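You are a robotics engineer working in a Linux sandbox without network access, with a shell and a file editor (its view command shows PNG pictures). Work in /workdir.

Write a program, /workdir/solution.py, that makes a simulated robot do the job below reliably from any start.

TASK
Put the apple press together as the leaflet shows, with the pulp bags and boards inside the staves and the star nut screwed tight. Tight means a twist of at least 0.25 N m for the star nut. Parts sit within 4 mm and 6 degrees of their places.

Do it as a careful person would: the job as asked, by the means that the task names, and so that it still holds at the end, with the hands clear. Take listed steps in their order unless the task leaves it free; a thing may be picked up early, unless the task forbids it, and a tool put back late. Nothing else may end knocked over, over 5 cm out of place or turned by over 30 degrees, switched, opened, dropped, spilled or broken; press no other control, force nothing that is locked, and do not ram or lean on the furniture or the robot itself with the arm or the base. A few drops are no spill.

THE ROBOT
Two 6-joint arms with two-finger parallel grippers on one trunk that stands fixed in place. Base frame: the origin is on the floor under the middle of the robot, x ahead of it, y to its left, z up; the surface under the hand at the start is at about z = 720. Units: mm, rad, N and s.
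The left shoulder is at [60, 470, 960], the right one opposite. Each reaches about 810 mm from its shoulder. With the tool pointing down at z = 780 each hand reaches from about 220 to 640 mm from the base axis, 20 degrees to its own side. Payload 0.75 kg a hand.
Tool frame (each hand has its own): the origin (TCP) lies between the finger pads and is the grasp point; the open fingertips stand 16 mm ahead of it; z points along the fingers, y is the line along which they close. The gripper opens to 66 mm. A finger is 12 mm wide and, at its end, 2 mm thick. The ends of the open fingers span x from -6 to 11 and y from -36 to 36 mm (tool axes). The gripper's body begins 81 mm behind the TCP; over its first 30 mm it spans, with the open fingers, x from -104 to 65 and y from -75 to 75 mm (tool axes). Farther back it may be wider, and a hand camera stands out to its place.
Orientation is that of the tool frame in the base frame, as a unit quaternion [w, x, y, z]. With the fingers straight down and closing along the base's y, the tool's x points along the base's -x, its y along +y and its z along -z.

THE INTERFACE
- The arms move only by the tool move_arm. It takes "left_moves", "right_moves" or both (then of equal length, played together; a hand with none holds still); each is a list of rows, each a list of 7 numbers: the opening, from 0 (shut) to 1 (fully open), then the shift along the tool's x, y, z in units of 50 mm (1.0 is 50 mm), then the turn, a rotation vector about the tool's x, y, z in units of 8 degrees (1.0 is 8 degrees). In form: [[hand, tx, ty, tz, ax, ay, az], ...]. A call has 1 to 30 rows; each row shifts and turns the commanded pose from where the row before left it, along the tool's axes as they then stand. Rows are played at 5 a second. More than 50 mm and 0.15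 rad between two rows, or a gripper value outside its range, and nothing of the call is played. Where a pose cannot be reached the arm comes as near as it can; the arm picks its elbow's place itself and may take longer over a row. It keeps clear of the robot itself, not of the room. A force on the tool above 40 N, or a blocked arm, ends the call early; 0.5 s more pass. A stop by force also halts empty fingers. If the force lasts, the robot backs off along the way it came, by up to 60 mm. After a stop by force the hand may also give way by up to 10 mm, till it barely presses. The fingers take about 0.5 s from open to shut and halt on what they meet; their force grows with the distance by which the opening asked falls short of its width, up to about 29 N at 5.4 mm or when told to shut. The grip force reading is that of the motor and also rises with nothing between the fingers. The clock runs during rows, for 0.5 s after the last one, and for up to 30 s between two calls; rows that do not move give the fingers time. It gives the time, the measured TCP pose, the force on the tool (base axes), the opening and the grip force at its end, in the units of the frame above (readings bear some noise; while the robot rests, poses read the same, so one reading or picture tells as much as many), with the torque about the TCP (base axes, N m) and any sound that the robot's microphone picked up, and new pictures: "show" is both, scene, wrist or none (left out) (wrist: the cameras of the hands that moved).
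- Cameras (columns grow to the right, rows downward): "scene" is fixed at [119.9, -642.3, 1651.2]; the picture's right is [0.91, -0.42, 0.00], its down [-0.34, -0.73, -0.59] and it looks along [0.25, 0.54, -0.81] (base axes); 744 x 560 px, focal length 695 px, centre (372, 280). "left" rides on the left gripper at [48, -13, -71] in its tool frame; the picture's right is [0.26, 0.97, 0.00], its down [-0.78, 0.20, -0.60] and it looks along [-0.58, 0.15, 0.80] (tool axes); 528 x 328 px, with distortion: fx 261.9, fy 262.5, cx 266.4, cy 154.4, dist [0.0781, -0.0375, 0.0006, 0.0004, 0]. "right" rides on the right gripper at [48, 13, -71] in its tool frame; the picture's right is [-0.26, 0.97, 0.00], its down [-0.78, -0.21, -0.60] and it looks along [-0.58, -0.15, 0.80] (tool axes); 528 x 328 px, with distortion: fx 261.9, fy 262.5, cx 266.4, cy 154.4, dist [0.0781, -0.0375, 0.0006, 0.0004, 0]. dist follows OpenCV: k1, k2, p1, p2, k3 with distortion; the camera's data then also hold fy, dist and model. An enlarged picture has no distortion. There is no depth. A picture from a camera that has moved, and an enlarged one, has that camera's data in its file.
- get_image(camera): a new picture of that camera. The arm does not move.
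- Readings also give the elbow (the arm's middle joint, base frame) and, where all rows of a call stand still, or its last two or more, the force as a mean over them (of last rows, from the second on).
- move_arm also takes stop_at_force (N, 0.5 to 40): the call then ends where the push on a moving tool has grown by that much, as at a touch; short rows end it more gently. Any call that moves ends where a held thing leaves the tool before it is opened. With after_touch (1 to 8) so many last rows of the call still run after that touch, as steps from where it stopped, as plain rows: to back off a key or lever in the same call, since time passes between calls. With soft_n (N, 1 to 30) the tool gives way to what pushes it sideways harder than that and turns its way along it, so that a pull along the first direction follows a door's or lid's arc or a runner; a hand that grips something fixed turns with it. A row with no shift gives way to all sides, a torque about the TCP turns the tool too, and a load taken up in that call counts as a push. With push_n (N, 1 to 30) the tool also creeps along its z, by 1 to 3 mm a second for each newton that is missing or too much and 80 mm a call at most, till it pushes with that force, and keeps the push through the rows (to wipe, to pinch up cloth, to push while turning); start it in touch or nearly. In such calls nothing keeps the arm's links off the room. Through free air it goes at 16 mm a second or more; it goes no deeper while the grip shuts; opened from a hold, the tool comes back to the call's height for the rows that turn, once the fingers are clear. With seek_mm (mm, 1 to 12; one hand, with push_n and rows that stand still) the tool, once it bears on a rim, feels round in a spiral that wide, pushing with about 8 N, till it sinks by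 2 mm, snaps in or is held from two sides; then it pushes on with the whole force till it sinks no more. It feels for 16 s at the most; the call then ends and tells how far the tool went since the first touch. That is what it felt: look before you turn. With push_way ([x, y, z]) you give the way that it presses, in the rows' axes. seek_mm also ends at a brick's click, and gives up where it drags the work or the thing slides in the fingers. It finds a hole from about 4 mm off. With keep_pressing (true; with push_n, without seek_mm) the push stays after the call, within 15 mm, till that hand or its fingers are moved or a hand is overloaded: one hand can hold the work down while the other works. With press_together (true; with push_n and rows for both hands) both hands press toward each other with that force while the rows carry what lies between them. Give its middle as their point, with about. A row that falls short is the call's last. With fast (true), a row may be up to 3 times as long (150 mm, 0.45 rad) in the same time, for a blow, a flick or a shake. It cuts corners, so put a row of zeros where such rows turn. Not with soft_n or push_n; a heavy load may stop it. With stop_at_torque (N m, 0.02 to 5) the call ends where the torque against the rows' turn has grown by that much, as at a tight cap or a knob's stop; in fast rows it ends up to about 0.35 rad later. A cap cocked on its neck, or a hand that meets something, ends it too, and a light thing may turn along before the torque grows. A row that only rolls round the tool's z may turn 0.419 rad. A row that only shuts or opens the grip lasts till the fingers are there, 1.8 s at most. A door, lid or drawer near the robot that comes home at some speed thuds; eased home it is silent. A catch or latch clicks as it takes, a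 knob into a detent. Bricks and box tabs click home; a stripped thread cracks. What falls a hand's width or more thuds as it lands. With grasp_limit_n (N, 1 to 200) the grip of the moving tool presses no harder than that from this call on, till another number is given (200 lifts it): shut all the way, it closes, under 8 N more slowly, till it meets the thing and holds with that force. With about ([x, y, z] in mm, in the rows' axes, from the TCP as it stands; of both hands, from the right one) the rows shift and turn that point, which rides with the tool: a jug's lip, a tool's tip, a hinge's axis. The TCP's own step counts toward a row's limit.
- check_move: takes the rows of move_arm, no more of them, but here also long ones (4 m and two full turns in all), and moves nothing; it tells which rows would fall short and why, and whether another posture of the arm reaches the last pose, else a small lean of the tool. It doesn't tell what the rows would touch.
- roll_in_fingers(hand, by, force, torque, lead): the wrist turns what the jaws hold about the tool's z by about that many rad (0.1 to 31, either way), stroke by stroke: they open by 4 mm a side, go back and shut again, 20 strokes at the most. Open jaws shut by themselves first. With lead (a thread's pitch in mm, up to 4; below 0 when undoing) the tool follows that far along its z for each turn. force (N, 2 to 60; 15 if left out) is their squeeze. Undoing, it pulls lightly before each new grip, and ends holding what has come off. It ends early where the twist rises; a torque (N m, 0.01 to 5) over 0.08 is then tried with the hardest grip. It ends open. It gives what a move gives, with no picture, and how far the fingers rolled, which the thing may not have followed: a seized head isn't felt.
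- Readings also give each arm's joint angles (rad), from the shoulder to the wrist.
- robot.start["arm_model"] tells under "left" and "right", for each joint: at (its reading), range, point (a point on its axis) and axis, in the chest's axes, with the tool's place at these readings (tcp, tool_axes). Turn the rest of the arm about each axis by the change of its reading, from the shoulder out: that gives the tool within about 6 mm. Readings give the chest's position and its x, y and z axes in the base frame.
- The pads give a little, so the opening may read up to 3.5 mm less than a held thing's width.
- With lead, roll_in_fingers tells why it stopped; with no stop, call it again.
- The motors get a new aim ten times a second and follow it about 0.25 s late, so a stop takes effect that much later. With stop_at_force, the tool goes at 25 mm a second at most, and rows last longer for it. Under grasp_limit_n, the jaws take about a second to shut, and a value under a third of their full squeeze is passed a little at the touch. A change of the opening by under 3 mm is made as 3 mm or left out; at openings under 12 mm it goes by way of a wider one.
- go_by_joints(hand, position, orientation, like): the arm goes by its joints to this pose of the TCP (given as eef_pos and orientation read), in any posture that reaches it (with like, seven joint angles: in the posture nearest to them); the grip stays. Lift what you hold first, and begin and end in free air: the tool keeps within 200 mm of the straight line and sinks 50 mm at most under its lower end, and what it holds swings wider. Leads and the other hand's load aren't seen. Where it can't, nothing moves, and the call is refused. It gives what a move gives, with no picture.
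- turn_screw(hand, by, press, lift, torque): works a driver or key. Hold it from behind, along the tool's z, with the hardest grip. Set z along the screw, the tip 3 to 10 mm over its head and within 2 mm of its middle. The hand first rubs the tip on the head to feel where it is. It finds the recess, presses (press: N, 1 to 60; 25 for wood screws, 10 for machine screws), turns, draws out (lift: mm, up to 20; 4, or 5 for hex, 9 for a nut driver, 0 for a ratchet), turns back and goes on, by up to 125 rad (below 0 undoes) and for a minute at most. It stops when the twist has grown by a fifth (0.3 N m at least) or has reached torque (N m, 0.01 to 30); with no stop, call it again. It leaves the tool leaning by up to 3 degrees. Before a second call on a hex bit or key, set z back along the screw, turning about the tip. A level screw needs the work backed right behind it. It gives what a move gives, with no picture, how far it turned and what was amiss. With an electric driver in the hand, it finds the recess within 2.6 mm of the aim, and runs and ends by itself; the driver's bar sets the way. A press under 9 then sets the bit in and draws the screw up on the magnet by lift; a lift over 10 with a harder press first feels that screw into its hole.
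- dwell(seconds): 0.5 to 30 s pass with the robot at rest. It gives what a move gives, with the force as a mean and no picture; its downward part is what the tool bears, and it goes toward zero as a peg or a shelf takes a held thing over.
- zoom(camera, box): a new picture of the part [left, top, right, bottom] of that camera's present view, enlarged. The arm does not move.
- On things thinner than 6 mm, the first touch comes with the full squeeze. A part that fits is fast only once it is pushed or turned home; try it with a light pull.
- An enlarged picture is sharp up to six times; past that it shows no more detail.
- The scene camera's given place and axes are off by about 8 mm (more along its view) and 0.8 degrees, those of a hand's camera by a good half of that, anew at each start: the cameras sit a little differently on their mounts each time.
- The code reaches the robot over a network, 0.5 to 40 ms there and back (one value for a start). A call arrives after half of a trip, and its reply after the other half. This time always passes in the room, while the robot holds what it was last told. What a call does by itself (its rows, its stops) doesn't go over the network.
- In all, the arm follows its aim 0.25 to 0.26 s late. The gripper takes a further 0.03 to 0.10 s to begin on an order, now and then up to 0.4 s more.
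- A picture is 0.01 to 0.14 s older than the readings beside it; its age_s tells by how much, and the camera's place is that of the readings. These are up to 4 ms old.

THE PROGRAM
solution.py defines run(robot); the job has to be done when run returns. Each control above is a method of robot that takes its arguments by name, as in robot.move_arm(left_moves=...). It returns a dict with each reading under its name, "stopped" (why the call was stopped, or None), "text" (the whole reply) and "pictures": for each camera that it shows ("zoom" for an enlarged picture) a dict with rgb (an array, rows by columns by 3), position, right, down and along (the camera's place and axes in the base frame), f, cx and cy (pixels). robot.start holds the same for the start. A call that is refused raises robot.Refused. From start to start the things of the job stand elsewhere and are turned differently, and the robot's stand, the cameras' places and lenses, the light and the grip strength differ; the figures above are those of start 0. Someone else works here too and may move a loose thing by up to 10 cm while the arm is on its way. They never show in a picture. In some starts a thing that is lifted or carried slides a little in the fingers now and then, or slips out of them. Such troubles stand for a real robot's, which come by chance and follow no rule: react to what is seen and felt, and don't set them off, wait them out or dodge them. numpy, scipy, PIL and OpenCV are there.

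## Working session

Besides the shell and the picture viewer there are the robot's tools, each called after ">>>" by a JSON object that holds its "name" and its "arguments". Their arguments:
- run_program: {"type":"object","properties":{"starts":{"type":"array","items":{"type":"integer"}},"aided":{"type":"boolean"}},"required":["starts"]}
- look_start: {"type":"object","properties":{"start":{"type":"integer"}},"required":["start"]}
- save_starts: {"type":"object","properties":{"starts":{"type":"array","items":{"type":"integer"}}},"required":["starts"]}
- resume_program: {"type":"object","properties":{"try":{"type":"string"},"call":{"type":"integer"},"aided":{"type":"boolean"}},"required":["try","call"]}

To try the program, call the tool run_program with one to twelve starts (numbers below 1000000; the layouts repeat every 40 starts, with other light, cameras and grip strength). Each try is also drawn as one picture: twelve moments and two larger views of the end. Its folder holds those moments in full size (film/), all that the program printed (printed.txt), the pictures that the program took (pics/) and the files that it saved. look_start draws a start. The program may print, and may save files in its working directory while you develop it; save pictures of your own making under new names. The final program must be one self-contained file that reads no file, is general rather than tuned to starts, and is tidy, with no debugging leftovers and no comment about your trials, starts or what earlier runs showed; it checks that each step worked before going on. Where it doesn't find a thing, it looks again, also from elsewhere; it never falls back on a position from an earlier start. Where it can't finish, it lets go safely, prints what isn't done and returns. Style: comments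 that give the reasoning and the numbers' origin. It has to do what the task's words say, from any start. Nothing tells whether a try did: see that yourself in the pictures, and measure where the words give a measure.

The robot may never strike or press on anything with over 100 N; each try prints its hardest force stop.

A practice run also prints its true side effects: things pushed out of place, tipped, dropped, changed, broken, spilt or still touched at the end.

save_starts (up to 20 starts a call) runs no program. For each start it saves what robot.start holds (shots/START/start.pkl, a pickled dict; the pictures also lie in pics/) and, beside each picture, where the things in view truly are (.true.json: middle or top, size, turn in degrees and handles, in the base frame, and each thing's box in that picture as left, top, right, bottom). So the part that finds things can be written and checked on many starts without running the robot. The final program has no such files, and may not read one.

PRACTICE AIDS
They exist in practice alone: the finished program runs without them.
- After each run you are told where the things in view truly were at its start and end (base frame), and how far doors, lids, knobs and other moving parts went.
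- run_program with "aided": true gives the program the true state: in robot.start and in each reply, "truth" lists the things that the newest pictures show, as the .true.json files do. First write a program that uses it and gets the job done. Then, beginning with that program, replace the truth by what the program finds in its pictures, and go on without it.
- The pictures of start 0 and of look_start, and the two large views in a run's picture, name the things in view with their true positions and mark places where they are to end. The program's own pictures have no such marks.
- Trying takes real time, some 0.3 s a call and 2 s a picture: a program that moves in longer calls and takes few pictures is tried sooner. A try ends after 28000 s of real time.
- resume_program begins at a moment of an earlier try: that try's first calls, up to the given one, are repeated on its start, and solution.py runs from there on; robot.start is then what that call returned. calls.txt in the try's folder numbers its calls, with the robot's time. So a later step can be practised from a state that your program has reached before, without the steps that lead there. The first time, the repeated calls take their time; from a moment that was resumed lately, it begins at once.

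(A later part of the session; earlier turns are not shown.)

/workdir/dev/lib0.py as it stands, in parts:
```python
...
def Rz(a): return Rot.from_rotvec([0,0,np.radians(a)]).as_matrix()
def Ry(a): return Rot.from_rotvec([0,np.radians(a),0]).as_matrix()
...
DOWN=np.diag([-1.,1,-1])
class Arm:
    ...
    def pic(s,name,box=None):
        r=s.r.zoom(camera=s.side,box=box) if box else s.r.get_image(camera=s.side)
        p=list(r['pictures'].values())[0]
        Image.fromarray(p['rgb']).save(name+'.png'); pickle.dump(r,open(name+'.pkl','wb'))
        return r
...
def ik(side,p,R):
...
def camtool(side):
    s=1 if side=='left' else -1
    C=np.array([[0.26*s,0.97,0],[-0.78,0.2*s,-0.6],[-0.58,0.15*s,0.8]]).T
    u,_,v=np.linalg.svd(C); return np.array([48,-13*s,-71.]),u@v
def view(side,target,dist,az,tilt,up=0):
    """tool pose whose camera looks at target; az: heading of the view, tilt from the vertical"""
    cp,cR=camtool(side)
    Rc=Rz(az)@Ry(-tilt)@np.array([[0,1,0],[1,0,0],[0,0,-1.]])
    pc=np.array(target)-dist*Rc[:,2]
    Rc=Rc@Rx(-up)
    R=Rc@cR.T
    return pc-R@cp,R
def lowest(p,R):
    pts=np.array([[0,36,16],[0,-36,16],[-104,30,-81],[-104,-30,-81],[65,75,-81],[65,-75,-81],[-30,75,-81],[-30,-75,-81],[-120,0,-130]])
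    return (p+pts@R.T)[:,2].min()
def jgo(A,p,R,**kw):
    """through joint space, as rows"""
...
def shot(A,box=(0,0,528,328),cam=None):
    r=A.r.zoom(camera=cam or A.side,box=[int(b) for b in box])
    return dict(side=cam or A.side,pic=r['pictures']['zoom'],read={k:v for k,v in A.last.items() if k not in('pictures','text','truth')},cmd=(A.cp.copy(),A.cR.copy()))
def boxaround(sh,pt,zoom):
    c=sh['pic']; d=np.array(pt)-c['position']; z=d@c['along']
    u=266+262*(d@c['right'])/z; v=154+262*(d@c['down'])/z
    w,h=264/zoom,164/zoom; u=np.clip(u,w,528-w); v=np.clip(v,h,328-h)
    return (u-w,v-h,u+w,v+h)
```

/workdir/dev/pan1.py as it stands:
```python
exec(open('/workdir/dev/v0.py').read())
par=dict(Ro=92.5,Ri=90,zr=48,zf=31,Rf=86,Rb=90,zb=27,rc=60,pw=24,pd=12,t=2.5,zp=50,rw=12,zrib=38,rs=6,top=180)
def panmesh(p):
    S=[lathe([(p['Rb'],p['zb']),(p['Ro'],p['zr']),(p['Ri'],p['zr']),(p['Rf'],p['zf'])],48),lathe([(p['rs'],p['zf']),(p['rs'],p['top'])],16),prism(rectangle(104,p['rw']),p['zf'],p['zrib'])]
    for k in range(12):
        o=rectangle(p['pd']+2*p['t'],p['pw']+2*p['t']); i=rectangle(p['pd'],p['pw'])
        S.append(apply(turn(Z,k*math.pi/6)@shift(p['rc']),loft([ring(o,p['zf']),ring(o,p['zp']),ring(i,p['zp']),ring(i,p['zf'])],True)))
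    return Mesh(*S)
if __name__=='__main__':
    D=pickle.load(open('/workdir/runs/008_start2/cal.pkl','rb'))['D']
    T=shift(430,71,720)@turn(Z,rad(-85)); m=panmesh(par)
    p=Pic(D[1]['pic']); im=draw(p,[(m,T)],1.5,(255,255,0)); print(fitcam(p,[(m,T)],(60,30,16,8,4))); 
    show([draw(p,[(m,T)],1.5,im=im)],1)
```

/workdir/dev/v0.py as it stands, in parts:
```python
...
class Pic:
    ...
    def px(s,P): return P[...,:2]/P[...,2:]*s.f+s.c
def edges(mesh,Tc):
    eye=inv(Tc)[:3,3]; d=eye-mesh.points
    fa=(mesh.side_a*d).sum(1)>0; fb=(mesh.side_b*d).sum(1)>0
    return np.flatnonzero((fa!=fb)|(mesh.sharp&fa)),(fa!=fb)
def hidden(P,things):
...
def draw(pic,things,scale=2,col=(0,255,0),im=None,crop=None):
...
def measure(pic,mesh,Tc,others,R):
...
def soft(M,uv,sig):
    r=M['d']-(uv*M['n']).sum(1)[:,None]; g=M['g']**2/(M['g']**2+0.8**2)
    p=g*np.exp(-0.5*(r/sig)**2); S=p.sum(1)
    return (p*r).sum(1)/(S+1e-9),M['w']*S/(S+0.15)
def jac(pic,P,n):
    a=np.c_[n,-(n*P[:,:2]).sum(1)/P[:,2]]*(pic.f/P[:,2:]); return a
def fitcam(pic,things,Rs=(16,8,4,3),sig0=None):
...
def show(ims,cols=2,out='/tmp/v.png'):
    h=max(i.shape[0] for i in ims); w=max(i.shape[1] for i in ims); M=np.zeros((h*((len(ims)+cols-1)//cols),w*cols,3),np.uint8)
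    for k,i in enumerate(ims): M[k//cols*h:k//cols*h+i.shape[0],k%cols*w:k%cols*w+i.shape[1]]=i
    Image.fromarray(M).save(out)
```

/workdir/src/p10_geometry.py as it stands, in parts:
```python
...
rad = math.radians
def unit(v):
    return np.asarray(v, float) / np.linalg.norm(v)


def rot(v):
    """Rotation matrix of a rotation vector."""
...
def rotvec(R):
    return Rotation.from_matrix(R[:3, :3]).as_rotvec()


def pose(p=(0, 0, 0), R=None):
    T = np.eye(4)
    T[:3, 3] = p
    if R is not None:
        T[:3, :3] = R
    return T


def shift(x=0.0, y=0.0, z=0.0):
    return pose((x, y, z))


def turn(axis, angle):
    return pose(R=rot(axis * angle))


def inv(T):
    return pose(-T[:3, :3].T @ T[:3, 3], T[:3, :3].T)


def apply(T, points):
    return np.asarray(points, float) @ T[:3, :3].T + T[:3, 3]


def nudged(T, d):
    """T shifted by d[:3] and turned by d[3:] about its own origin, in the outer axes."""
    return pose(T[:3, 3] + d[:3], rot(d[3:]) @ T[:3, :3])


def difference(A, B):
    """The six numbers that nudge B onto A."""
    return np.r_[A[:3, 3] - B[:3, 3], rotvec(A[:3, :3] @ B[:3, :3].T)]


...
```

View /tmp/v.png

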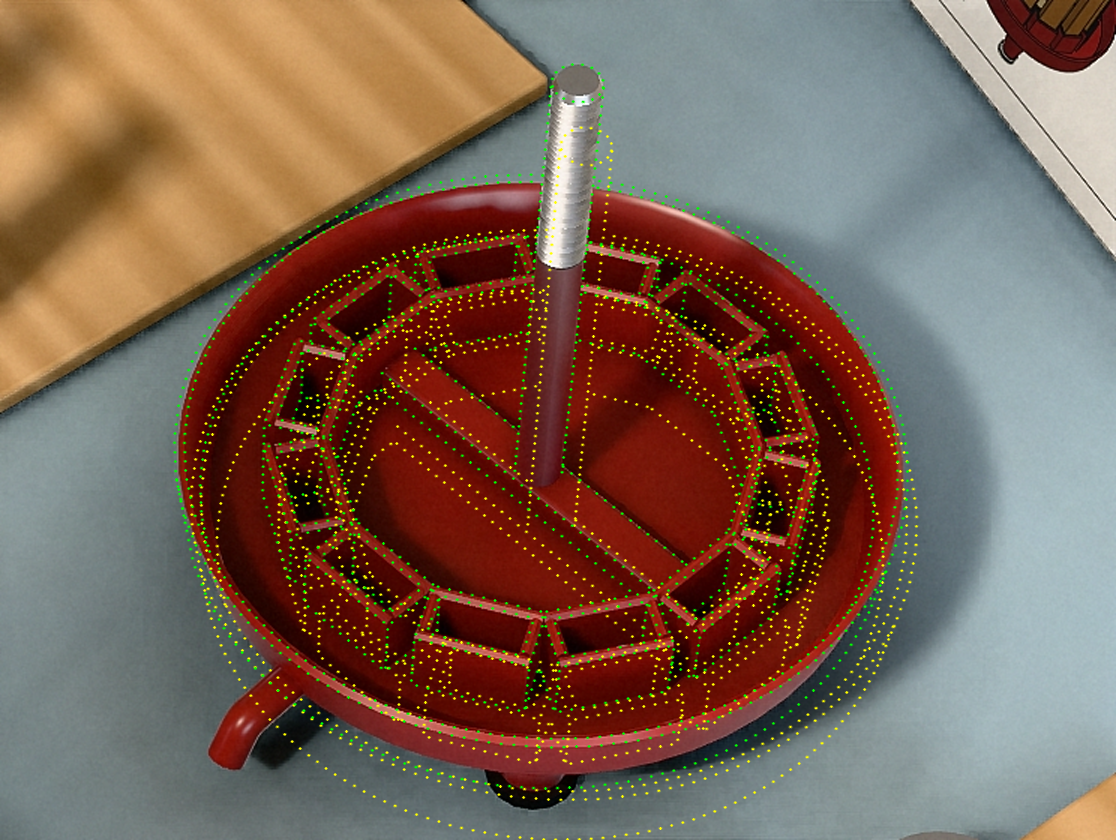

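```bash
cd /workdir && cat >> dev/v0.py <<'EOF'
def coarse(pic,things,R=40):
    """shift search of the whole edge template, applied as a turn of the camera"""
    th=[(m,inv(pic.T)@T) for m,T in things]; U=[];N=[];W=[]
    for m,Tc in th:
        k,sil=edges(m,Tc); P=apply(Tc,m.points[k]); ok=~hidden(P,th)&(P[:,2]>5); k=k[ok];P=P[ok]; uv=pic.px(P)
        t=pic.px(P+0.1*m.tangents[k]@Tc[:3,:3].T)-uv; L=np.linalg.norm(t,axis=1); U.append(uv); N.append(np.arctan2(t[:,0],-t[:,1])); W.append(np.minimum(1,L*10*m.lengths[k]/4)*(1+2*sil[k]))
    U,N,W=map(np.concatenate,(U,N,W)); h,w=pic.rgb.shape[:2]
    gx=cv2.Sobel(pic.img,cv2.CV_32F,1,0)/4; gy=cv2.Sobel(pic.img,cv2.CV_32F,0,1)/4; S=np.zeros((2*R+1,2*R+1))
    ok=(U[:,0]>0)&(U[:,1]>0)&(U[:,0]<w-1)&(U[:,1]<h-1); U=np.round(U[ok]).astype(int); b=np.round(N[ok]/(np.pi/8)).astype(int)%8; W=W[ok]
    tot=(gx**2+gy**2).sum(2)
    for j in range(8):
        a=j*np.pi/8; g=((gx*np.cos(a)+gy*np.sin(a))**2).sum(2); r=cv2.GaussianBlur((g/(tot+1e-6))**3*g/(g+1.0),(0,0),1.5); r=np.pad(r,R)
        for u,ww in zip(U[b==j],W[b==j]): S+=ww*r[u[1]:u[1]+2*R+1,u[0]:u[0]+2*R+1]
    v,u=np.unravel_index(S.argmax(),S.shape); c=np.r_[(U.mean(0)-pic.c)/pic.f,1]; c2=c+[(u-R)/pic.f,(v-R)/pic.f,0]
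    pic.T=pic.T@inv(pose(R=rot(np.cross(unit(c),unit(c2)))))
def bundle(pics,build,par,free,R=3,its=3,sig=0.8,prior=3.0):
    """pics: list of (pic, pose of thing); refines shape parameters and the cameras"""
    for it in range(its):
        m=build(par); dP=[]
        for f in free:
            for e in (1e-3,-1e-3):
                m2=build({**par,f:par[f]+e})
                if len(m2.points)==len(m.points): break
            dP.append((m2.points-m.points)/e)
        dP=np.array(dP); nf=len(free); Ms=[measure(p,m,inv(p.T)@T,[(mm,inv(p.T)@TT) for mm,TT in getattr(p,'occ',[])],R) for p,T in pics]; x=np.zeros(nf)
        for sub in range(8):
            H=np.eye(nf)/prior**2; b=-x/prior**2; keep=[]; sc=[]
            for (p,T),M in zip(pics,Ms):
                Tc=inv(p.T)@T; P=apply(Tc,m.points[M['k']]+np.tensordot(x,dP[:,M['k']],1)); r,w=soft(M,p.px(P),sig); a=jac(p,P,M['n']); sc.append(w.sum()/M['w'].sum()); w=w/sig**2
                Jc=np.c_[a,np.cross(P,a)]; Jp=np.einsum('ni,fni->nf',a@Tc[:3,:3],dP[:,M['k']])
                Hc=np.linalg.inv(Jc.T@(Jc*w[:,None])+np.diag([1e-2]*3+[400]*3)); B=Jc.T@(Jp*w[:,None]); bc=Jc.T@(w*r)
                H+=Jp.T@(Jp*w[:,None])-B.T@Hc@B; b+=Jp.T@(w*r)-B.T@Hc@bc; keep.append((Hc,B,bc))
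            d=np.linalg.solve(H,b); x+=d
            for (p,T),(Hc,B,bc) in zip(pics,keep):
                e=Hc@(bc-B@d); p.T=p.T@inv(pose(e[:3],rot(e[3:])))
        for f,v in zip(free,x): par[f]+=v
    print({k:round(float(v),2) for k,v in par.items()},round(np.mean(sc),3)); return sc
EOF
cat > dev/pan2.py <<'EOF'
exec(open('/workdir/dev/pan1.py').read().split("if __name__")[0])
par.update(zr=45,zb=27,Rb=89,rs=5.5)
pics=[]
m=panmesh(par)
for run,T in [('008_start2',shift(430,71,720)@turn(Z,rad(-85))),('008_start15',shift(376,-32,720)@turn(Z,rad(-95)))]:
    D=pickle.load(open(f'/workdir/runs/{run}/cal.pkl','rb'))['D']
    for d in D[1:]:
        p=Pic(d['pic']); p.T0=p.T.copy(); p.d=d; coarse(p,[(m,T)],60); fitcam(p,[(m,T)],(8,5,3)); pics.append((p,T))
free=[k for k in par if k not in('zp','Ro')]
for i in range(3): sc=bundle(pics,panmesh,par,free)
print(np.array(sc))
m=panmesh(par)
pickle.dump((par,[(p.T,p.T0,T) for p,T in pics]),open('/tmp/pan2.pkl','wb'))
show([draw(pics[i][0],[(m,pics[i][1])],1.2) for i in (0,45)]+[draw(pics[i][0],[(m,pics[i][1])],3.5)[50:650,500:1350] for i in (10,60)],2)
for p,T in pics[1:45:3]: d=difference(p.T,p.T0); print(p.d['side'],d[:3],np.degrees(d[3:]))
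EOF
time python3 dev/pan2.py
```

```text
{'Ro': 92.5, 'Ri': 92.5, 'zr': 47.25, 'zf': 31.47, 'Rf': 85.7, 'Rb': 88.3, 'zb': 25.46, 'rc': 61.99, 'pw': 22.77, 'pd': 10.62, 't': 3.58, 'zp': 50.0, 'rw': 12.15, 'zrib': 37.66, 'rs': 6.15, 'top': 181.43} 0.735
{'Ro': 92.5, 'Ri': 92.5, 'zr': 47.26, 'zf': 31.45, 'Rf': 85.71, 'Rb': 88.21, 'zb': 25.3, 'rc': 62.0, 'pw': 22.77, 'pd': 10.63, 't': 3.58, 'zp': 50.0, 'rw': 12.15, 'zrib': 37.67, 'rs': 6.16, 'top': 181.45} 0.735
{'Ro': 92.5, 'Ri': 92.5, 'zr': 47.26, 'zf': 31.44, 'Rf': 85.71, 'Rb': 88.24, 'zb': 25.35, 'rc': 62.0, 'pw': 22.77, 'pd': 10.63, 't': 3.58, 'zp': 50.0, 'rw': 12.15, 'zrib': 37.67, 'rs': 6.16, 'top': 181.45} 0.735
[0.73 0.76 0.77 0.76 0.75 0.76 0.75 0.77 0.77 0.76 0.76 0.75 0.75 0.77 0.74 0.77 0.77 0.79 0.76 0.79 0.79 0.78 0.76 0.75 0.74 0.73 0.75 0.74 0.75 0.74 0.74 0.75 0.74 0.76 0.74 0.76 0.75 0.74 0.75
 0.75 0.75 0.74 0.76 0.76 0.75 0.74 0.73 0.74 0.73 0.75 0.72 0.74 0.75 0.73 0.73 0.74 0.76 0.75 0.75 0.75 0.73 0.74 0.75 0.74 0.72 0.75 0.76 0.74 0.72 0.73 0.73 0.74 0.71 0.74 0.72 0.74 0.73 0.75
 0.74 0.74 0.56 0.7  0.58 0.71 0.48 0.54 0.73 0.73 0.54 0.72]
left [-10.53   1.13   9.4 ] [-1.1  -0.12  2.77]
left [-9.64  1.88  8.23] [ 0.73 -1.63  2.72]
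left [-10.91   3.22   9.11] [ 0.97 -1.68  2.96]
left [-12.58   7.81   6.12] [ 0.22 -0.7   2.35]
left [-16.95   1.91   5.65] [ 0.12 -2.22  2.76]
left [-11.     0.29   6.  ] [ 2.68 -0.46  2.8 ]
left [-11.05   0.26   5.76] [2.49 0.38 2.83]
left [-10.7    1.24   5.06] [2.55 1.1  2.26]
right [-21.57   5.47  -2.05] [-2.26 -5.45 -2.76]
right [-19.16   4.32  -0.36] [-2.82 -5.45 -2.31]
right [-18.62   2.7    0.41] [-2.65 -5.56 -1.73]
right [-14.49   0.69   2.08] [-2.97 -5.03 -0.51]
right [-12.97   0.71   2.49] [-3.12 -4.57 -0.17]
right [-13.1   -0.19   3.14] [-3.55 -4.12 -0.16]
right [-12.61  -0.33   2.9 ] [-3.58 -4.16  0.01]
real	0m29.841s
user	0m44.154s
sys	0m0.363s
```

View /tmp/v.png

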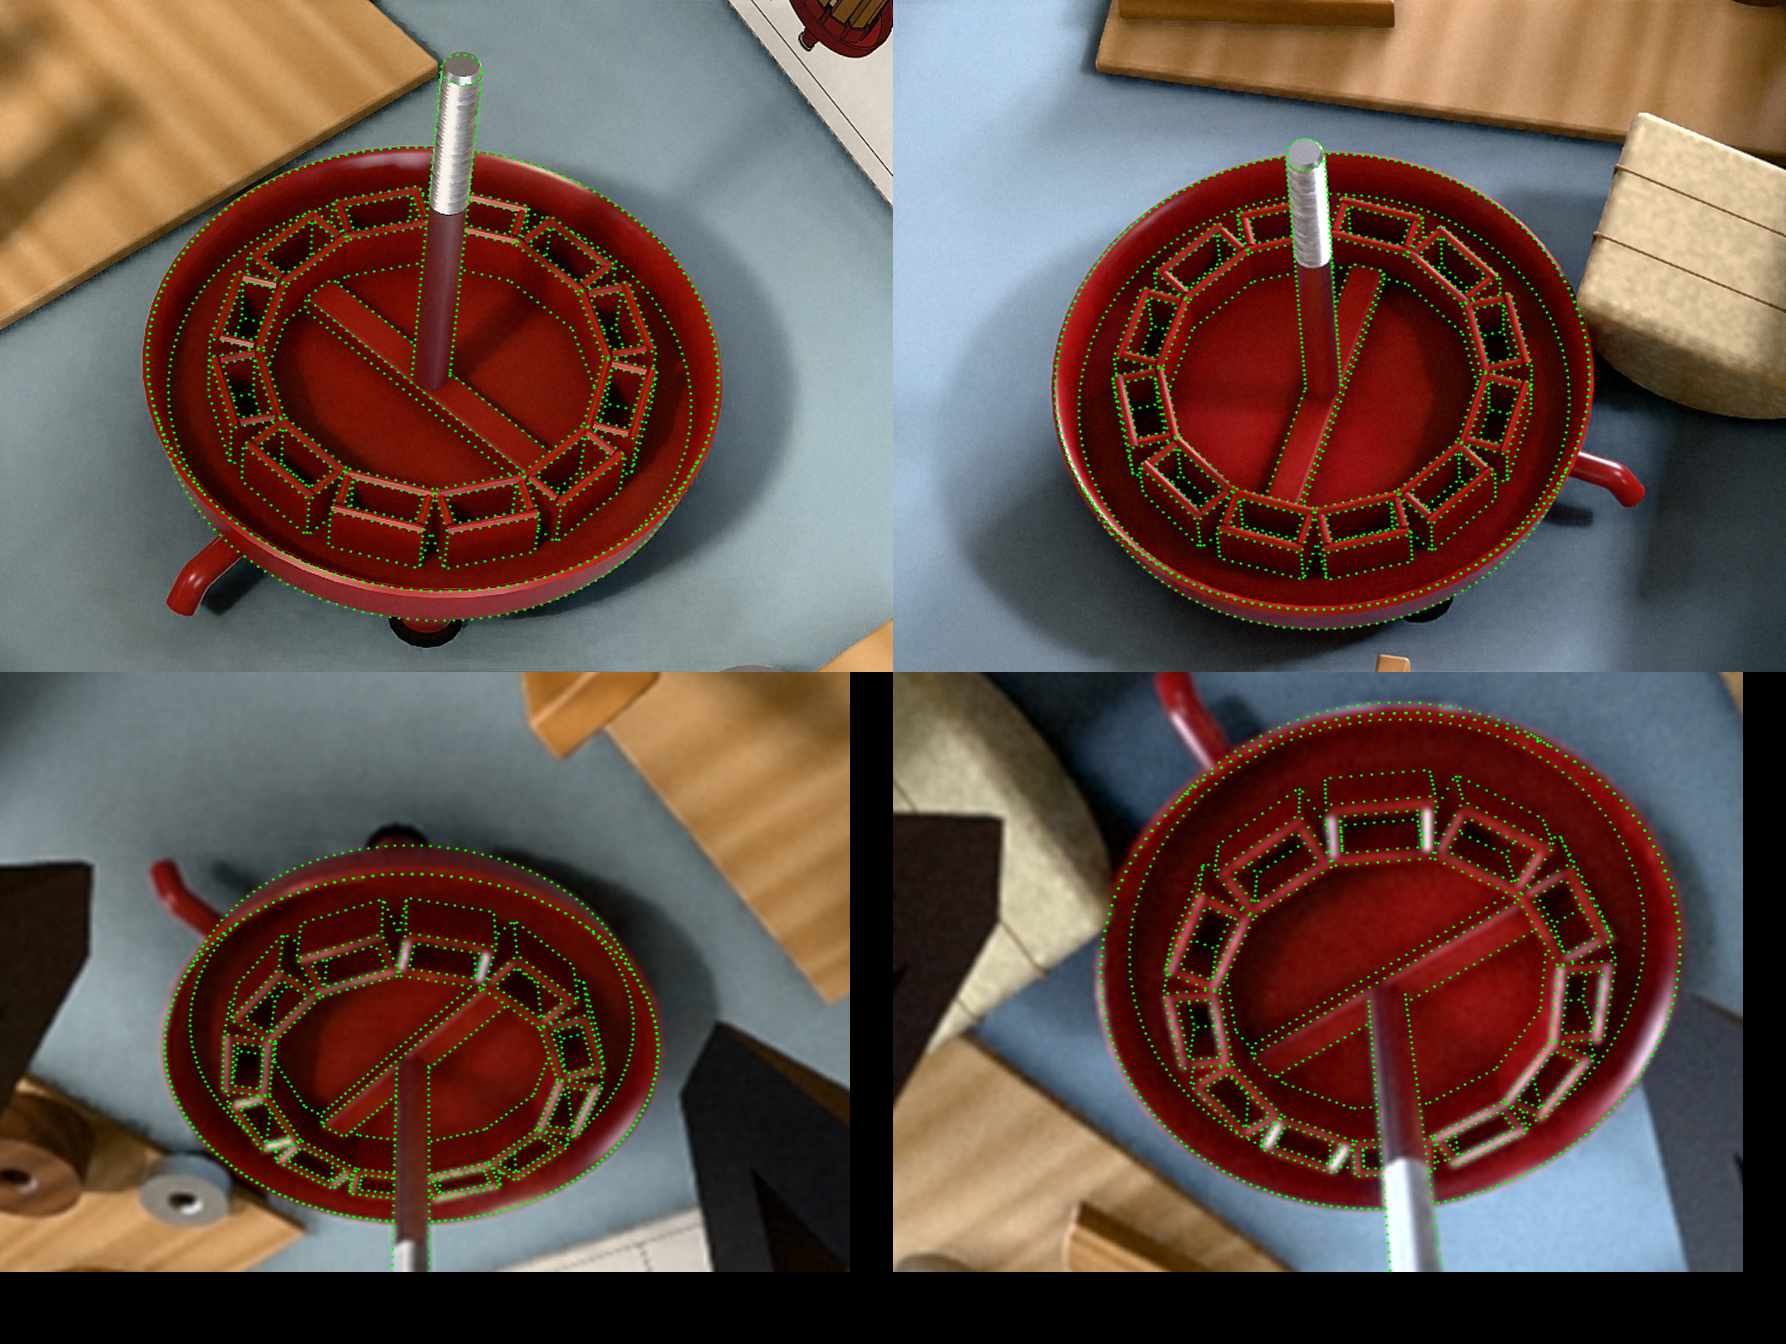

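```bash
cd /workdir && cat > dev/kin1.py <<'EOF'
exec(open('/workdir/dev/v0.py').read())
from scipy.optimize import least_squares
def chain(side,q):
    sg=-1 if side=='left' else 1
    ax=[Z*sg,Y,Y,Z*sg,Y,Z*sg]; off=[(60,-470*sg,960),(0,0,0),(59.55,0,300),(0,0,200),(0,0,100),(0,0,104.7)]
    T=np.eye(4); F=[]
    for a,o,x in zip(ax,off,q): T=T@pose(o,rot(a*x)); F.append(T)
    return F,ax,T@shift(z=95)
MASS=[(1,0.79,(20.7,0,226)),(2,0.32,(0,0,106)),(3,0.41,(0,0,51)),(4,0.115,(-10,0,47)),(5,0.25,(0,0,5)),(5,0.42,(-34,0,-10)),(5,0.17,(0,0,40))]
def grav(side,q):
    F,ax,_=chain(side,q); t=np.zeros(6)
    for k,m,c in MASS:
        p=apply(F[k],c)
        for j in range(k+1): t[j]+=(F[j][:3,:3]@ax[j])@np.cross(p-F[j][:3,3],[0,0,-9.81*m])/1000
    return t
def q6(r,side): return np.delete(r[side+'_joint angles'],2)
def q2T(r,side):
    q=r[side+'_orientation']; return pose(r[side+'_eef_pos'],Rotation.from_quat([*q[1:],q[0]]).as_matrix())
if __name__=='__main__':
  par,res=pickle.load(open('/tmp/pan2.pkl','rb')); i=0
  for run in ['008_start2','008_start15']:
    D=pickle.load(open(f'/workdir/runs/{run}/cal.pkl','rb'))['D'][1:]; R=res[i:i+len(D)]; i+=len(D)
    for side in ['left','right']:
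        S=[]
        for d,(T,T0,P) in zip(D,R):
            if d['side']!=side: continue
            T=P@shift(0,11,-1.45)@inv(P)@T; q=q6(d['read'],side); S.append((q,grav(side,q),T,T0,d))
        mount=inv(q2T(S[0][4]['read'],side))@S[0][3]
        print(run,side,mount[:3,3],'fk err',np.abs([difference(chain(side,s[0])[2]@mount,s[3]) for s in S]).max(0)*[1,1,1,57,57,57])
        def resid(x,use):
            out=[]
            for q,g,T,T0,d in S:
                C=chain(side,q+x[:6]+x[6:12]*g)[2]@mount@pose(x[12:15],rot(x[15:18]))
                C=nudged(P,np.r_[x[18:21],0,0,x[21]])@inv(P)@C
                E=inv(P)@T@inv(C)@P@shift(z=50); e=np.r_[E[:3,3]-[0,0,50],rotvec(E)*57.3]; out.append(e)
            return np.array(out)
        for use in (0,1):
            pr=np.r_[[0.05]*6,[0.03*use+1e-6]*6,[4]*3,[0.01]*3,0.5,0.5,0.5,0.005]
            r=least_squares(lambda x:np.r_[(resid(x*pr,use)/[0.5,0.5,0.5,0.2,0.2,0.2]).ravel(),x],np.zeros(22),loss='cauchy'); x=r.x*pr
            print(' off',np.degrees(x[:6]),'comp deg/Nm',np.degrees(x[6:12]),'cam',x[12:15],np.degrees(x[15:18]),'pan',x[18:21]); print('  mad',np.median(np.abs(resid(x,use)),0)*1.48)
        print('  g range',np.min([s[1] for s in S],0),np.max([s[1] for s in S],0))
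        if run=='008_start2': print(resid(x,1)[::2])
EOF
time python3 dev/kin1.py
```

```text
008_start2 left [ 48.39 -11.32 -71.32] fk err [1.74 2.71 0.84 0.18 0.14 0.12]
 off [ 0.23  0.11  0.34 -1.3   0.02  3.36] comp deg/Nm [ 0. -0. -0. -0.  0. -0.] cam [ 1.36  2.61 -8.47] [-0.77  0.55  0.12] pan [ 0.33 -0.22 -0.04]
  mad [0.51 0.57 0.77 0.09 0.14 0.08]
 off [ 0.22  0.33  1.65 -1.29 -0.01  3.42] comp deg/Nm [-0.   -0.01 -0.34 -0.4   0.11 -0.32] cam [ 1.33  2.78 -8.88] [-0.8   0.54  0.12] pan [ 0.11 -0.05 -0.1 ]
  mad [0.52 0.41 0.61 0.09 0.12 0.09]
  g range [ 0.    4.56  4.06 -0.26 -0.03 -0.01] [0.   9.83 4.31 0.4  0.38 0.02]
[[-0.01  0.2  -0.04 -0.23 -0.16  0.39]
 [ 0.3  -0.4  -0.52 -0.27 -0.24 -0.03]
 [ 0.79  0.31 -0.65  0.06  0.1  -0.07]
 [-0.66 -0.68  0.15 -0.04  0.03  0.06]
 [-0.21 -0.13 -0.26  0.09 -0.14 -0.08]
 [-0.36 -0.64  0.07  0.19 -0.14 -0.13]
 [-0.22 -1.25  0.82  0.12 -0.01  0.12]
 [ 0.06 -0.25  0.32 -0.07  0.05 -0.06]
 [ 0.14  0.54  0.76  0.02 -0.12  0.01]
 [ 0.27  0.02  0.15  0.   -0.04 -0.02]
 [ 0.12 -0.03  0.95 -0.01 -0.21 -0.03]]
008_start2 right [ 48.5   12.92 -70.14] fk err [0.75 1.81 0.87 0.19 0.12 0.13]
 off [ 2.02  0.95 -0.78 -5.62 -0.42  2.16] comp deg/Nm [ 0. -0.  0.  0.  0. -0.] cam [-3.13 -0.87 -6.53] [-0.17 -0.5  -0.1 ] pan [ 0.15  0.67 -0.1 ]
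  mad [0.39 0.48 0.57 0.08 0.08 0.1 ]
 off [ 1.87  0.32 -0.02 -5.58 -0.22  2.31] comp deg/Nm [ 0.    0.02 -0.1   0.79  0.16 -0.13] cam [-2.48 -2.31 -4.99] [-0.29 -0.5  -0.1 ] pan [ 0.02  3.16 -0.09]
  mad [0.37 0.41 0.49 0.1  0.07 0.07]
  g range [ 0.    7.85  4.11 -0.25  0.06 -0.01] [ 0.   10.46  4.43  0.29  0.33  0.02]
[[-0.07  0.57 -0.38  0.18  0.04  0.  ]
 [-0.2  -0.25  0.26  0.06  0.03 -0.09]
 [ 0.42 -1.09 -0.03  0.04 -0.11  0.05]
 [-0.04  1.55  0.06  0.05 -0.01 -0.17]
 [ 0.13  0.12  0.47  0.05  0.04  0.07]
 [ 0.45 -0.01 -1.36 -0.21 -0.2  -0.11]
 [-0.42  0.68 -0.78 -0.04 -0.09 -0.04]
 [-0.11 -0.64 -1.07 -0.16 -0.01  0.06]
 [-0.6   0.2   0.31 -0.14  0.03  0.11]
 [-1.22 -0.14  0.17 -0.04  0.12  0.04]
 [ 0.1   0.15 -0.07  0.08  0.   -0.05]]
008_start15 left [ 48.17 -13.27 -71.06] fk err [1.76 1.58 1.09 0.22 0.27 0.13]
 off [ 0.79  0.05  0.17 -0.36 -2.05 -3.54] comp deg/Nm [-0. -0. -0. -0.  0.  0.] cam [-1.96  4.68  0.99] [-0.03  0.07  0.17] pan [-0.01  4.66 -0.07]
  mad [0.38 0.36 0.95 0.12 0.33 0.18]
 off [ 0.77 -0.32  3.3  -0.36 -1.96 -3.52] comp deg/Nm [-0.    0.04 -0.78  0.23  1.12  0.42] cam [-2.07  3.68  2.12] [-0.08  0.07  0.17] pan [-0.01  4.45 -0.04]
  mad [0.27 0.43 0.6  0.09 0.3  0.21]
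  g range [ 0.    5.62  4.11 -0.26 -0.01 -0.01] [ 0.   10.1   4.37  0.28  0.38  0.02]
008_start15 right [ 47.66  13.1  -70.7 ] fk err [1.56 0.89 1.12 0.3  0.2  0.19]
 off [-0.84  0.39  0.45  2.33 -1.    3.8 ] comp deg/Nm [ 0.  0.  0. -0. -0. -0.] cam [-0.46 -1.77 -3.17] [-0.93  0.38  0.45] pan [-0.12 -0.1   0.16]
  mad [0.6  0.35 1.96 0.44 0.43 0.14]
 off [-0.74 -0.84 -3.28  2.18 -1.03  4.31] comp deg/Nm [ 0.    0.1   0.95  0.22 -0.2  -0.02] cam [ 0.24 -1.7  -1.59] [-0.71  0.49  0.42] pan [0.11 0.28 0.17]
  mad [0.42 0.41 0.9  0.42 0.27 0.13]
  g range [ 0.    5.89  3.88 -0.23 -0.12 -0.01] [ 0.   10.03  4.28  0.31  0.26  0.02]
real	0m21.299s
user	0m20.609s
sys	0m0.154s
```

```bash
cd /workdir
cat dev/lib0.py > solution.py; cat >> solution.py <<'EOF'
def run(robot):
    rng=np.random.default_rng(0)
    c=robot.start['pictures']['scene']
    def at(u,v,z):
        d=c['along']+c['right']*(u-c['cx'])/c['f']+c['down']*(v-c['cy'])/c['f']; return c['position']+d*(z-c['position'][2])/d[2]
    parts=dict(right=dict(pan=np.array([453,-40,770.]),block=at(421,343,750),washer=at(338,358,730),nut=at(524,478,750),bag=np.array([328,-243,780.]),board=np.array([521,-243,737.])),
               left=dict(pan=np.array([453,-40,770.]),hoop=np.array([513,311,750.]),rack=np.array([368,120,770.])))
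    print(parts)
    arms=[Arm(robot,'left'),Arm(robot,'right')]; D=[]
    park={'left':[330,470,1050],'right':[330,-470,1050]}
    for A in arms: jgo(A,np.array(park[A.side],float),DOWN)
    D.append(dict(shot(arms[0],(0,0,744,560),'scene'),what='all'))
    for A in arms:
      for name,pt in parts[A.side].items():
        V=[]; tries=0
        while len(V)<(10 if name=='pan' else 7):
            az0=np.degrees(np.arctan2(pt[1]-park[A.side][1],pt[0]-60))
            az=az0+rng.uniform(-150,150); dist=rng.uniform(200,330)
            p,R=view(A.side,pt,dist,az,rng.uniform(0,20) if len(V)<2 else rng.uniform(30,70),rng.uniform(0,8))
            q=ik(A.side,p,R)
            if q is not None and lowest(p,R)>(925 if np.hypot(p[0]-453,p[1]+40)<170 else 875) and p[0]>215 and p[0]<560 and abs(q[3])<1.4: V.append((az,p,R,dist))
        V.sort(key=lambda v:v[0])
        for az,p,R,dist in V:
            jgo(A,p,R); s=dict(pic=dict(position=A.p+A.R@camtool(A.side)[0],**dict(zip(['right','down','along'],(A.R@camtool(A.side)[1]).T))))
            size=dict(pan=200,block=90,washer=75,nut=90,bag=150,board=130,hoop=180,rack=170)[name]
            D.append(dict(shot(A,boxaround(s,pt,np.clip(dist*1.15/size,1,4))),what=name))
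      jgo(A,np.array(park[A.side],float),DOWN)
    L,Rr=arms
    for A in arms:
        jgo(A,np.array([400,300 if A is L else -300,950.]),Ry(25)@DOWN)
        for g in [1,0.7,0.4,0.15,0]:
            A.grip=g; A.last=robot.move_arm(**{A.side+'_moves':[[g,0,0,0,0,0,0]]*4}); D.append(dict(shot(A),what='fingers')); D.append(dict(shot(A,(132,30,396,194)),what='fingers'))
        A.grip=1
    p,R=view('left',np.array([380,-150,1060.]),380,-90,80); print(p,ik('left',p,R))
    jgo(L,p,R)
    for k,yaw in enumerate([-90,-45,0,45,90,135,180]):
        Rr.grip=1 if k%2==0 else 0
        jgo(Rr,np.array([380,-150,1000.]),Rz(yaw)@DOWN); L.last=Rr.last; D.append(dict(shot(L),what='hand')); D.append(dict(shot(L,(160,40,372,172)),what='hand'))
    pickle.dump(dict(D=D,truth=robot.start['truth'],start={k:v for k,v in robot.start.items()}),open('cal.pkl','wb'))
EOF
python3 - <<'EOF'
exec(open('/workdir/dev/lib0.py').read())
for t in (60,70,80):
  p,R=view('left',np.array([380,-150,1060.]),380,-90,t); print(p,ik('left',p,R))
print(ik('right',[380,-150,1000.],Rz(180)@DOWN))
EOF
```

```text
[ 380.35  105.38 1204.38] None
[ 380.35  126.57 1157.84] [ 0.63  0.16  1.14  0.46  1.48 -1.16]
[ 380.35  139.36 1108.33] [ 0.54  0.05  1.53  0.68  1.2  -1.42]
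[ 0.79  0.33  1.32  0.    1.49 -2.36]
```

>>> {"name": "run_program", "arguments": {"starts": [0], "aided": true}}

```text
start 0: the program ran to its end; ended at 281 s after 204 calls; force stops 0; side effects: none; picture: runs/009_start0/film.png
truly, at the start (base frame, mm): apple press pan middle [442.0, -40.0, 810.0], turned -90.0 degrees; oak stave middle [329.0, 339.0, 789.0], turned -88.0 degrees; oak stave middle [330.0, 295.0, 789.0], turned -88.0 degrees; oak stave middle [332.0, 251.0, 789.0], turned -88.0 degrees; oak stave middle [334.0, 207.0, 789.0], turned -88.0 degrees; oak stave middle [335.0, 163.0, 789.0], turned -88.0 degrees; oak stave middle [337.0, 119.0, 789.0], turned -88.0 degrees; oak stave middle [391.0, 341.0, 789.0], turned -88.0 degrees; oak stave middle [392.0, 297.0, 789.0], turned -88.0 degrees; oak stave middle [394.0, 253.0, 789.0], turned -88.0 degrees; oak stave middle [396.0, 209.0, 789.0], turned -88.0 degrees; oak stave middle [397.0, 165.0, 789.0], turned -88.0 degrees; oak stave middle [399.0, 121.0, 789.0], turned -88.0 degrees; basket hoop middle [513.0, 311.0, 751.0], turned 115.0 degrees; pulp bag middle [328.0, -243.0, 771.0], turned -90.0 degrees; half-round pressing board middle [521.0, -243.0, 737.0], turned -90.0 degrees
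truly, at the end (base frame, mm): apple press pan middle [442.0, -40.0, 810.0], turned -90.0 degrees; oak stave middle [329.0, 339.0, 789.0], turned -88.0 degrees; oak stave middle [330.0, 295.0, 789.0], turned -88.0 degrees; oak stave middle [332.0, 251.0, 789.0], turned -88.0 degrees; oak stave middle [334.0, 207.0, 789.0], turned -88.0 degrees; oak stave middle [335.0, 163.0, 789.0], turned -88.0 degrees; oak stave middle [337.0, 119.0, 789.0], turned -88.0 degrees; oak stave middle [391.0, 341.0, 789.0], turned -88.0 degrees; oak stave middle [392.0, 297.0, 789.0], turned -88.0 degrees; oak stave middle [394.0, 253.0, 789.0], turned -88.0 degrees; oak stave middle [396.0, 209.0, 789.0], turned -88.0 degrees; oak stave middle [397.0, 165.0, 789.0], turned -88.0 degrees; oak stave middle [399.0, 121.0, 789.0], turned -88.0 degrees; basket hoop middle [513.0, 311.0, 751.0], turned 115.0 degrees; pulp bag middle [328.0, -243.0, 771.0], turned -90.0 degrees; half-round pressing board middle [521.0, -243.0, 737.0], turned -90.0 degrees
{'right': {'pan': array([453., -40., 770.]), 'block': array([ 414.44, -178.21,  750.  ]), 'washer': array([ 294.33, -138.91,  730.  ]), 'nut': array([ 443.79, -421.64,  750.  ]), 'bag': array([ 328., -243.,  780.]), 'board': array([ 521., -243.,  737.])}, 'left': {'pan': array([453., -40., 770.]), 'hoop': array([513., 311., 750.]), 'rack': array([368., 120., 770.])}}
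[ 380.35  139.36 1108.33] [ 0.54  0.05  1.53  0.68  1.2  -1.42]
```

```bash
cd /workdir && cat > /tmp/a.py <<'EOF'
exec(open('/workdir/dev/v0.py').read())
D=pickle.load(open('/workdir/runs/009_start0/cal.pkl','rb'))['D']
print(' '.join(f"{i}:{d['what']}" for i,d in enumerate(D) if i==0 or D[i-1]['what']!=d['what']))
S=[]
for w in ['hoop','rack','block','washer','nut','bag','board']:
    I=[d['pic']['rgb'] for d in D if d['what']==w]; S+=[cv2.resize(I[k],None,fx=0.8,fy=0.8,interpolation=cv2.INTER_AREA) for k in (0,2,4,6)]
show(S,4)
EOF
python3 /tmp/a.py
```

```text
0:all 1:pan 11:hoop 18:rack 25:pan 35:block 42:washer 49:nut 56:bag 63:board 70:fingers 90:hand
```

View /tmp/v.png

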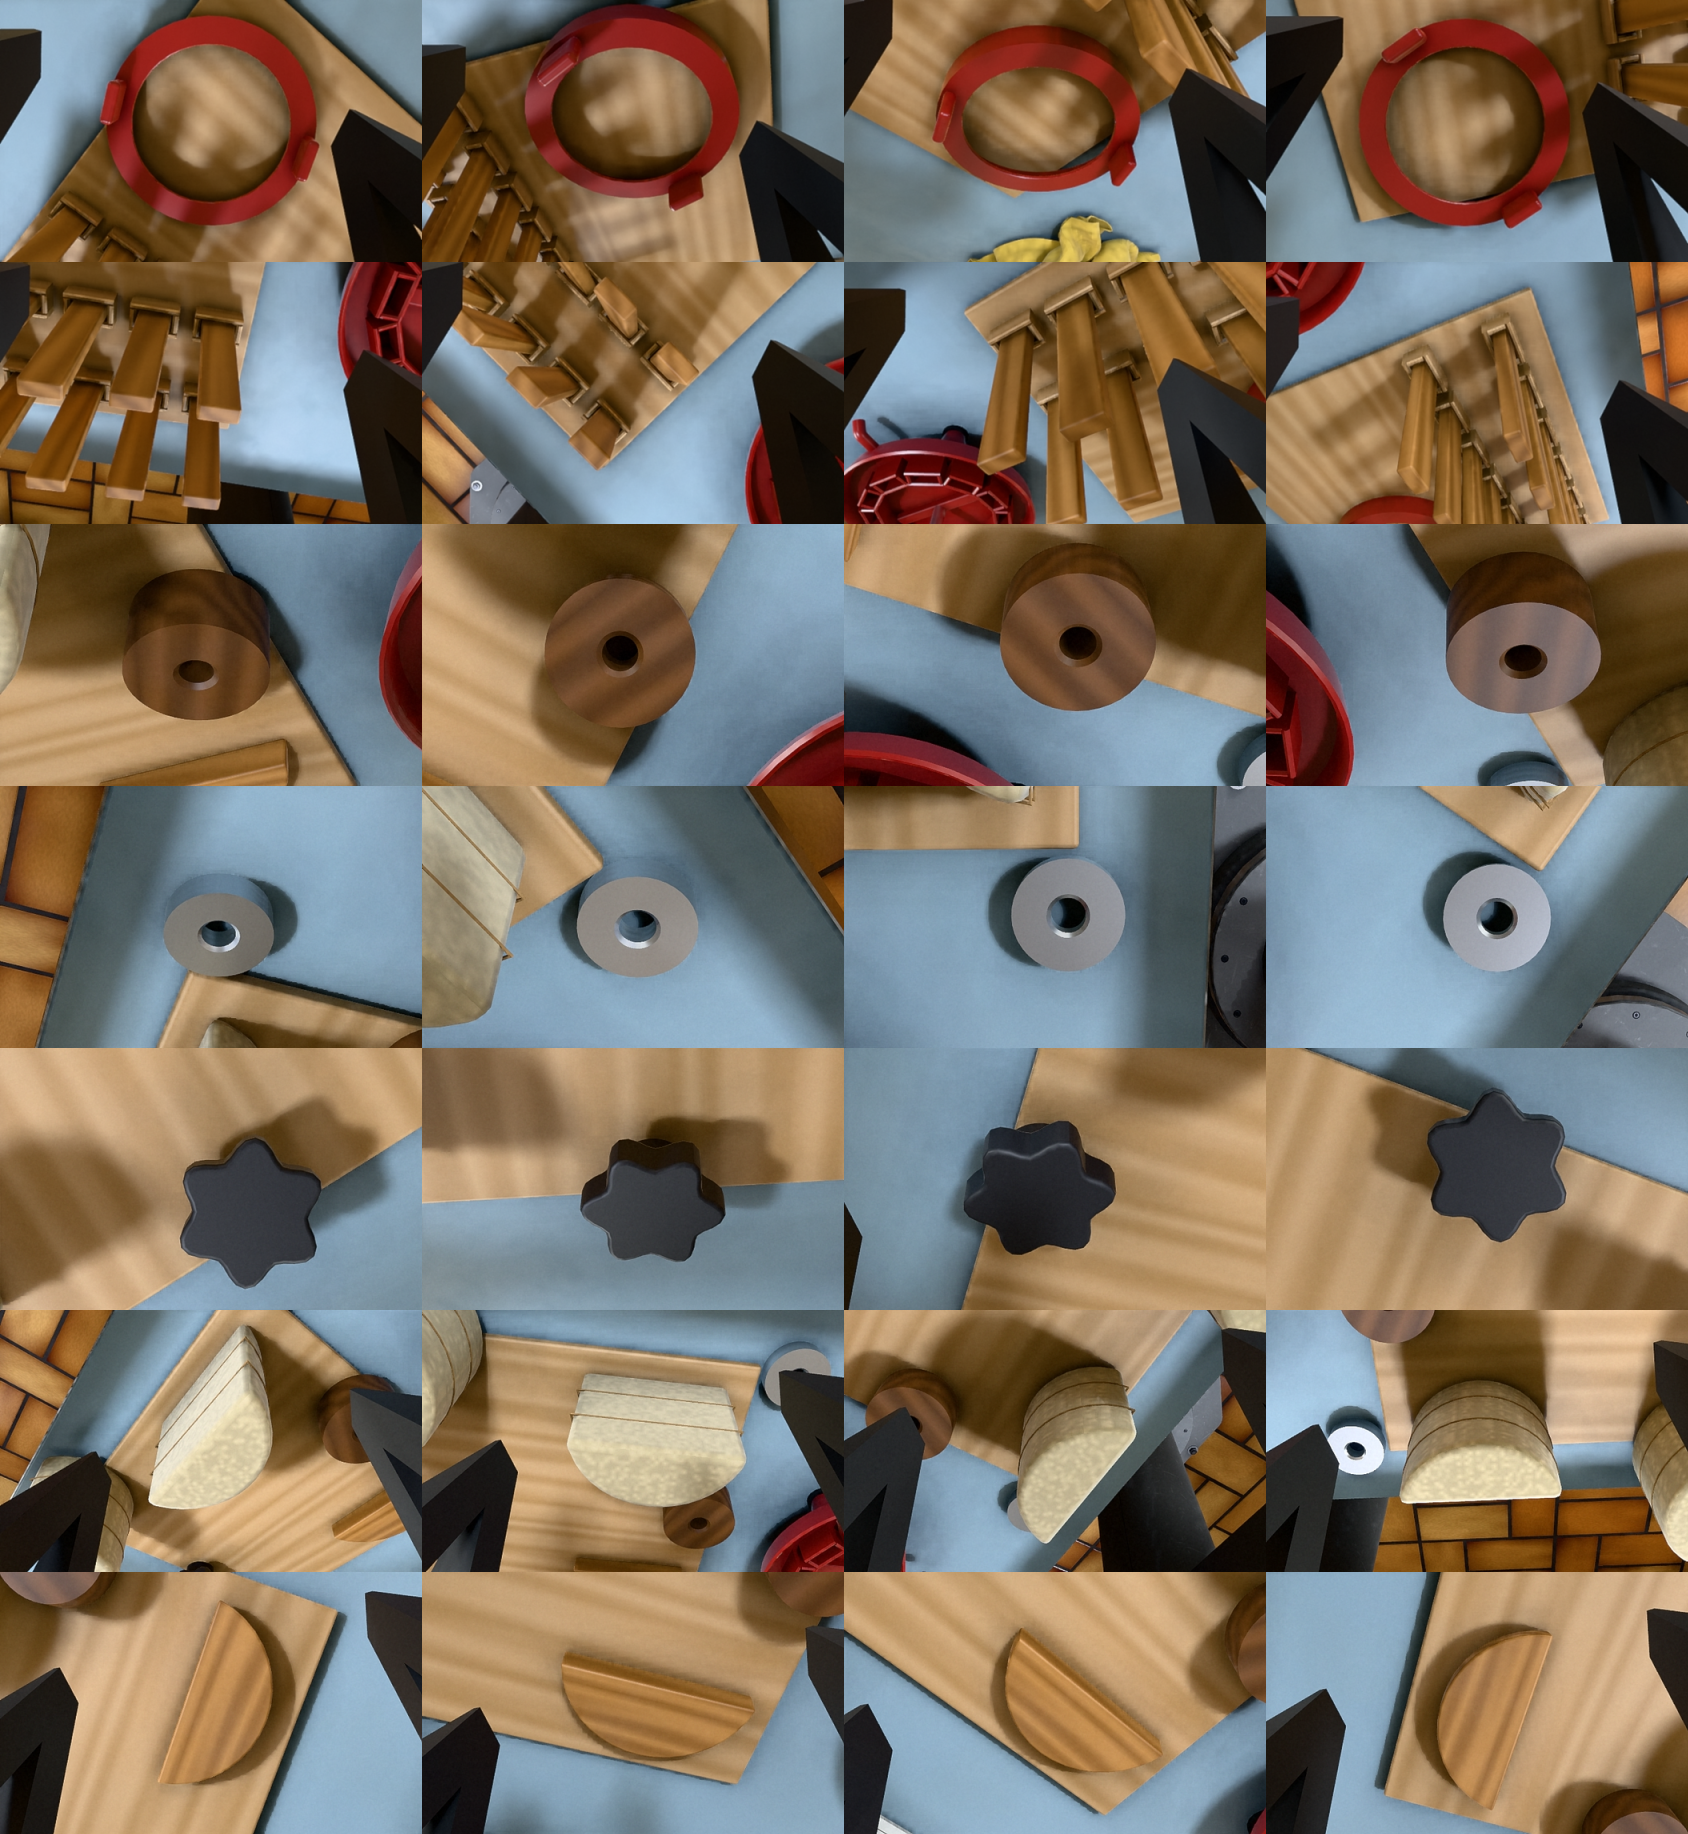

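```bash
cd /workdir && cat > /tmp/a.py <<'EOF'
exec(open('/workdir/dev/v0.py').read())
D=pickle.load(open('/workdir/runs/009_start0/cal.pkl','rb'))['D']
g=lambda i:(255*(D[i]['pic']['rgb']/255.)**0.6).astype(np.uint8)
show([g(i) for i in [70,71,74,75,78,79,90,92,94,95,96,97,98,100,99]],3)
print([(D[i]['read']['left_width'],D[i]['read']['right_width']) for i in range(70,90,2)])
EOF
python3 /tmp/a.py
```

```text
[(66.0, 66.0), (46.0, 66.0), (26.0, 66.0), (9.9, 66.0), (0.0, 66.0), (0.0, 66.0), (0.0, 46.0), (0.0, 26.0), (0.0, 9.9), (0.0, 0.0)]
```

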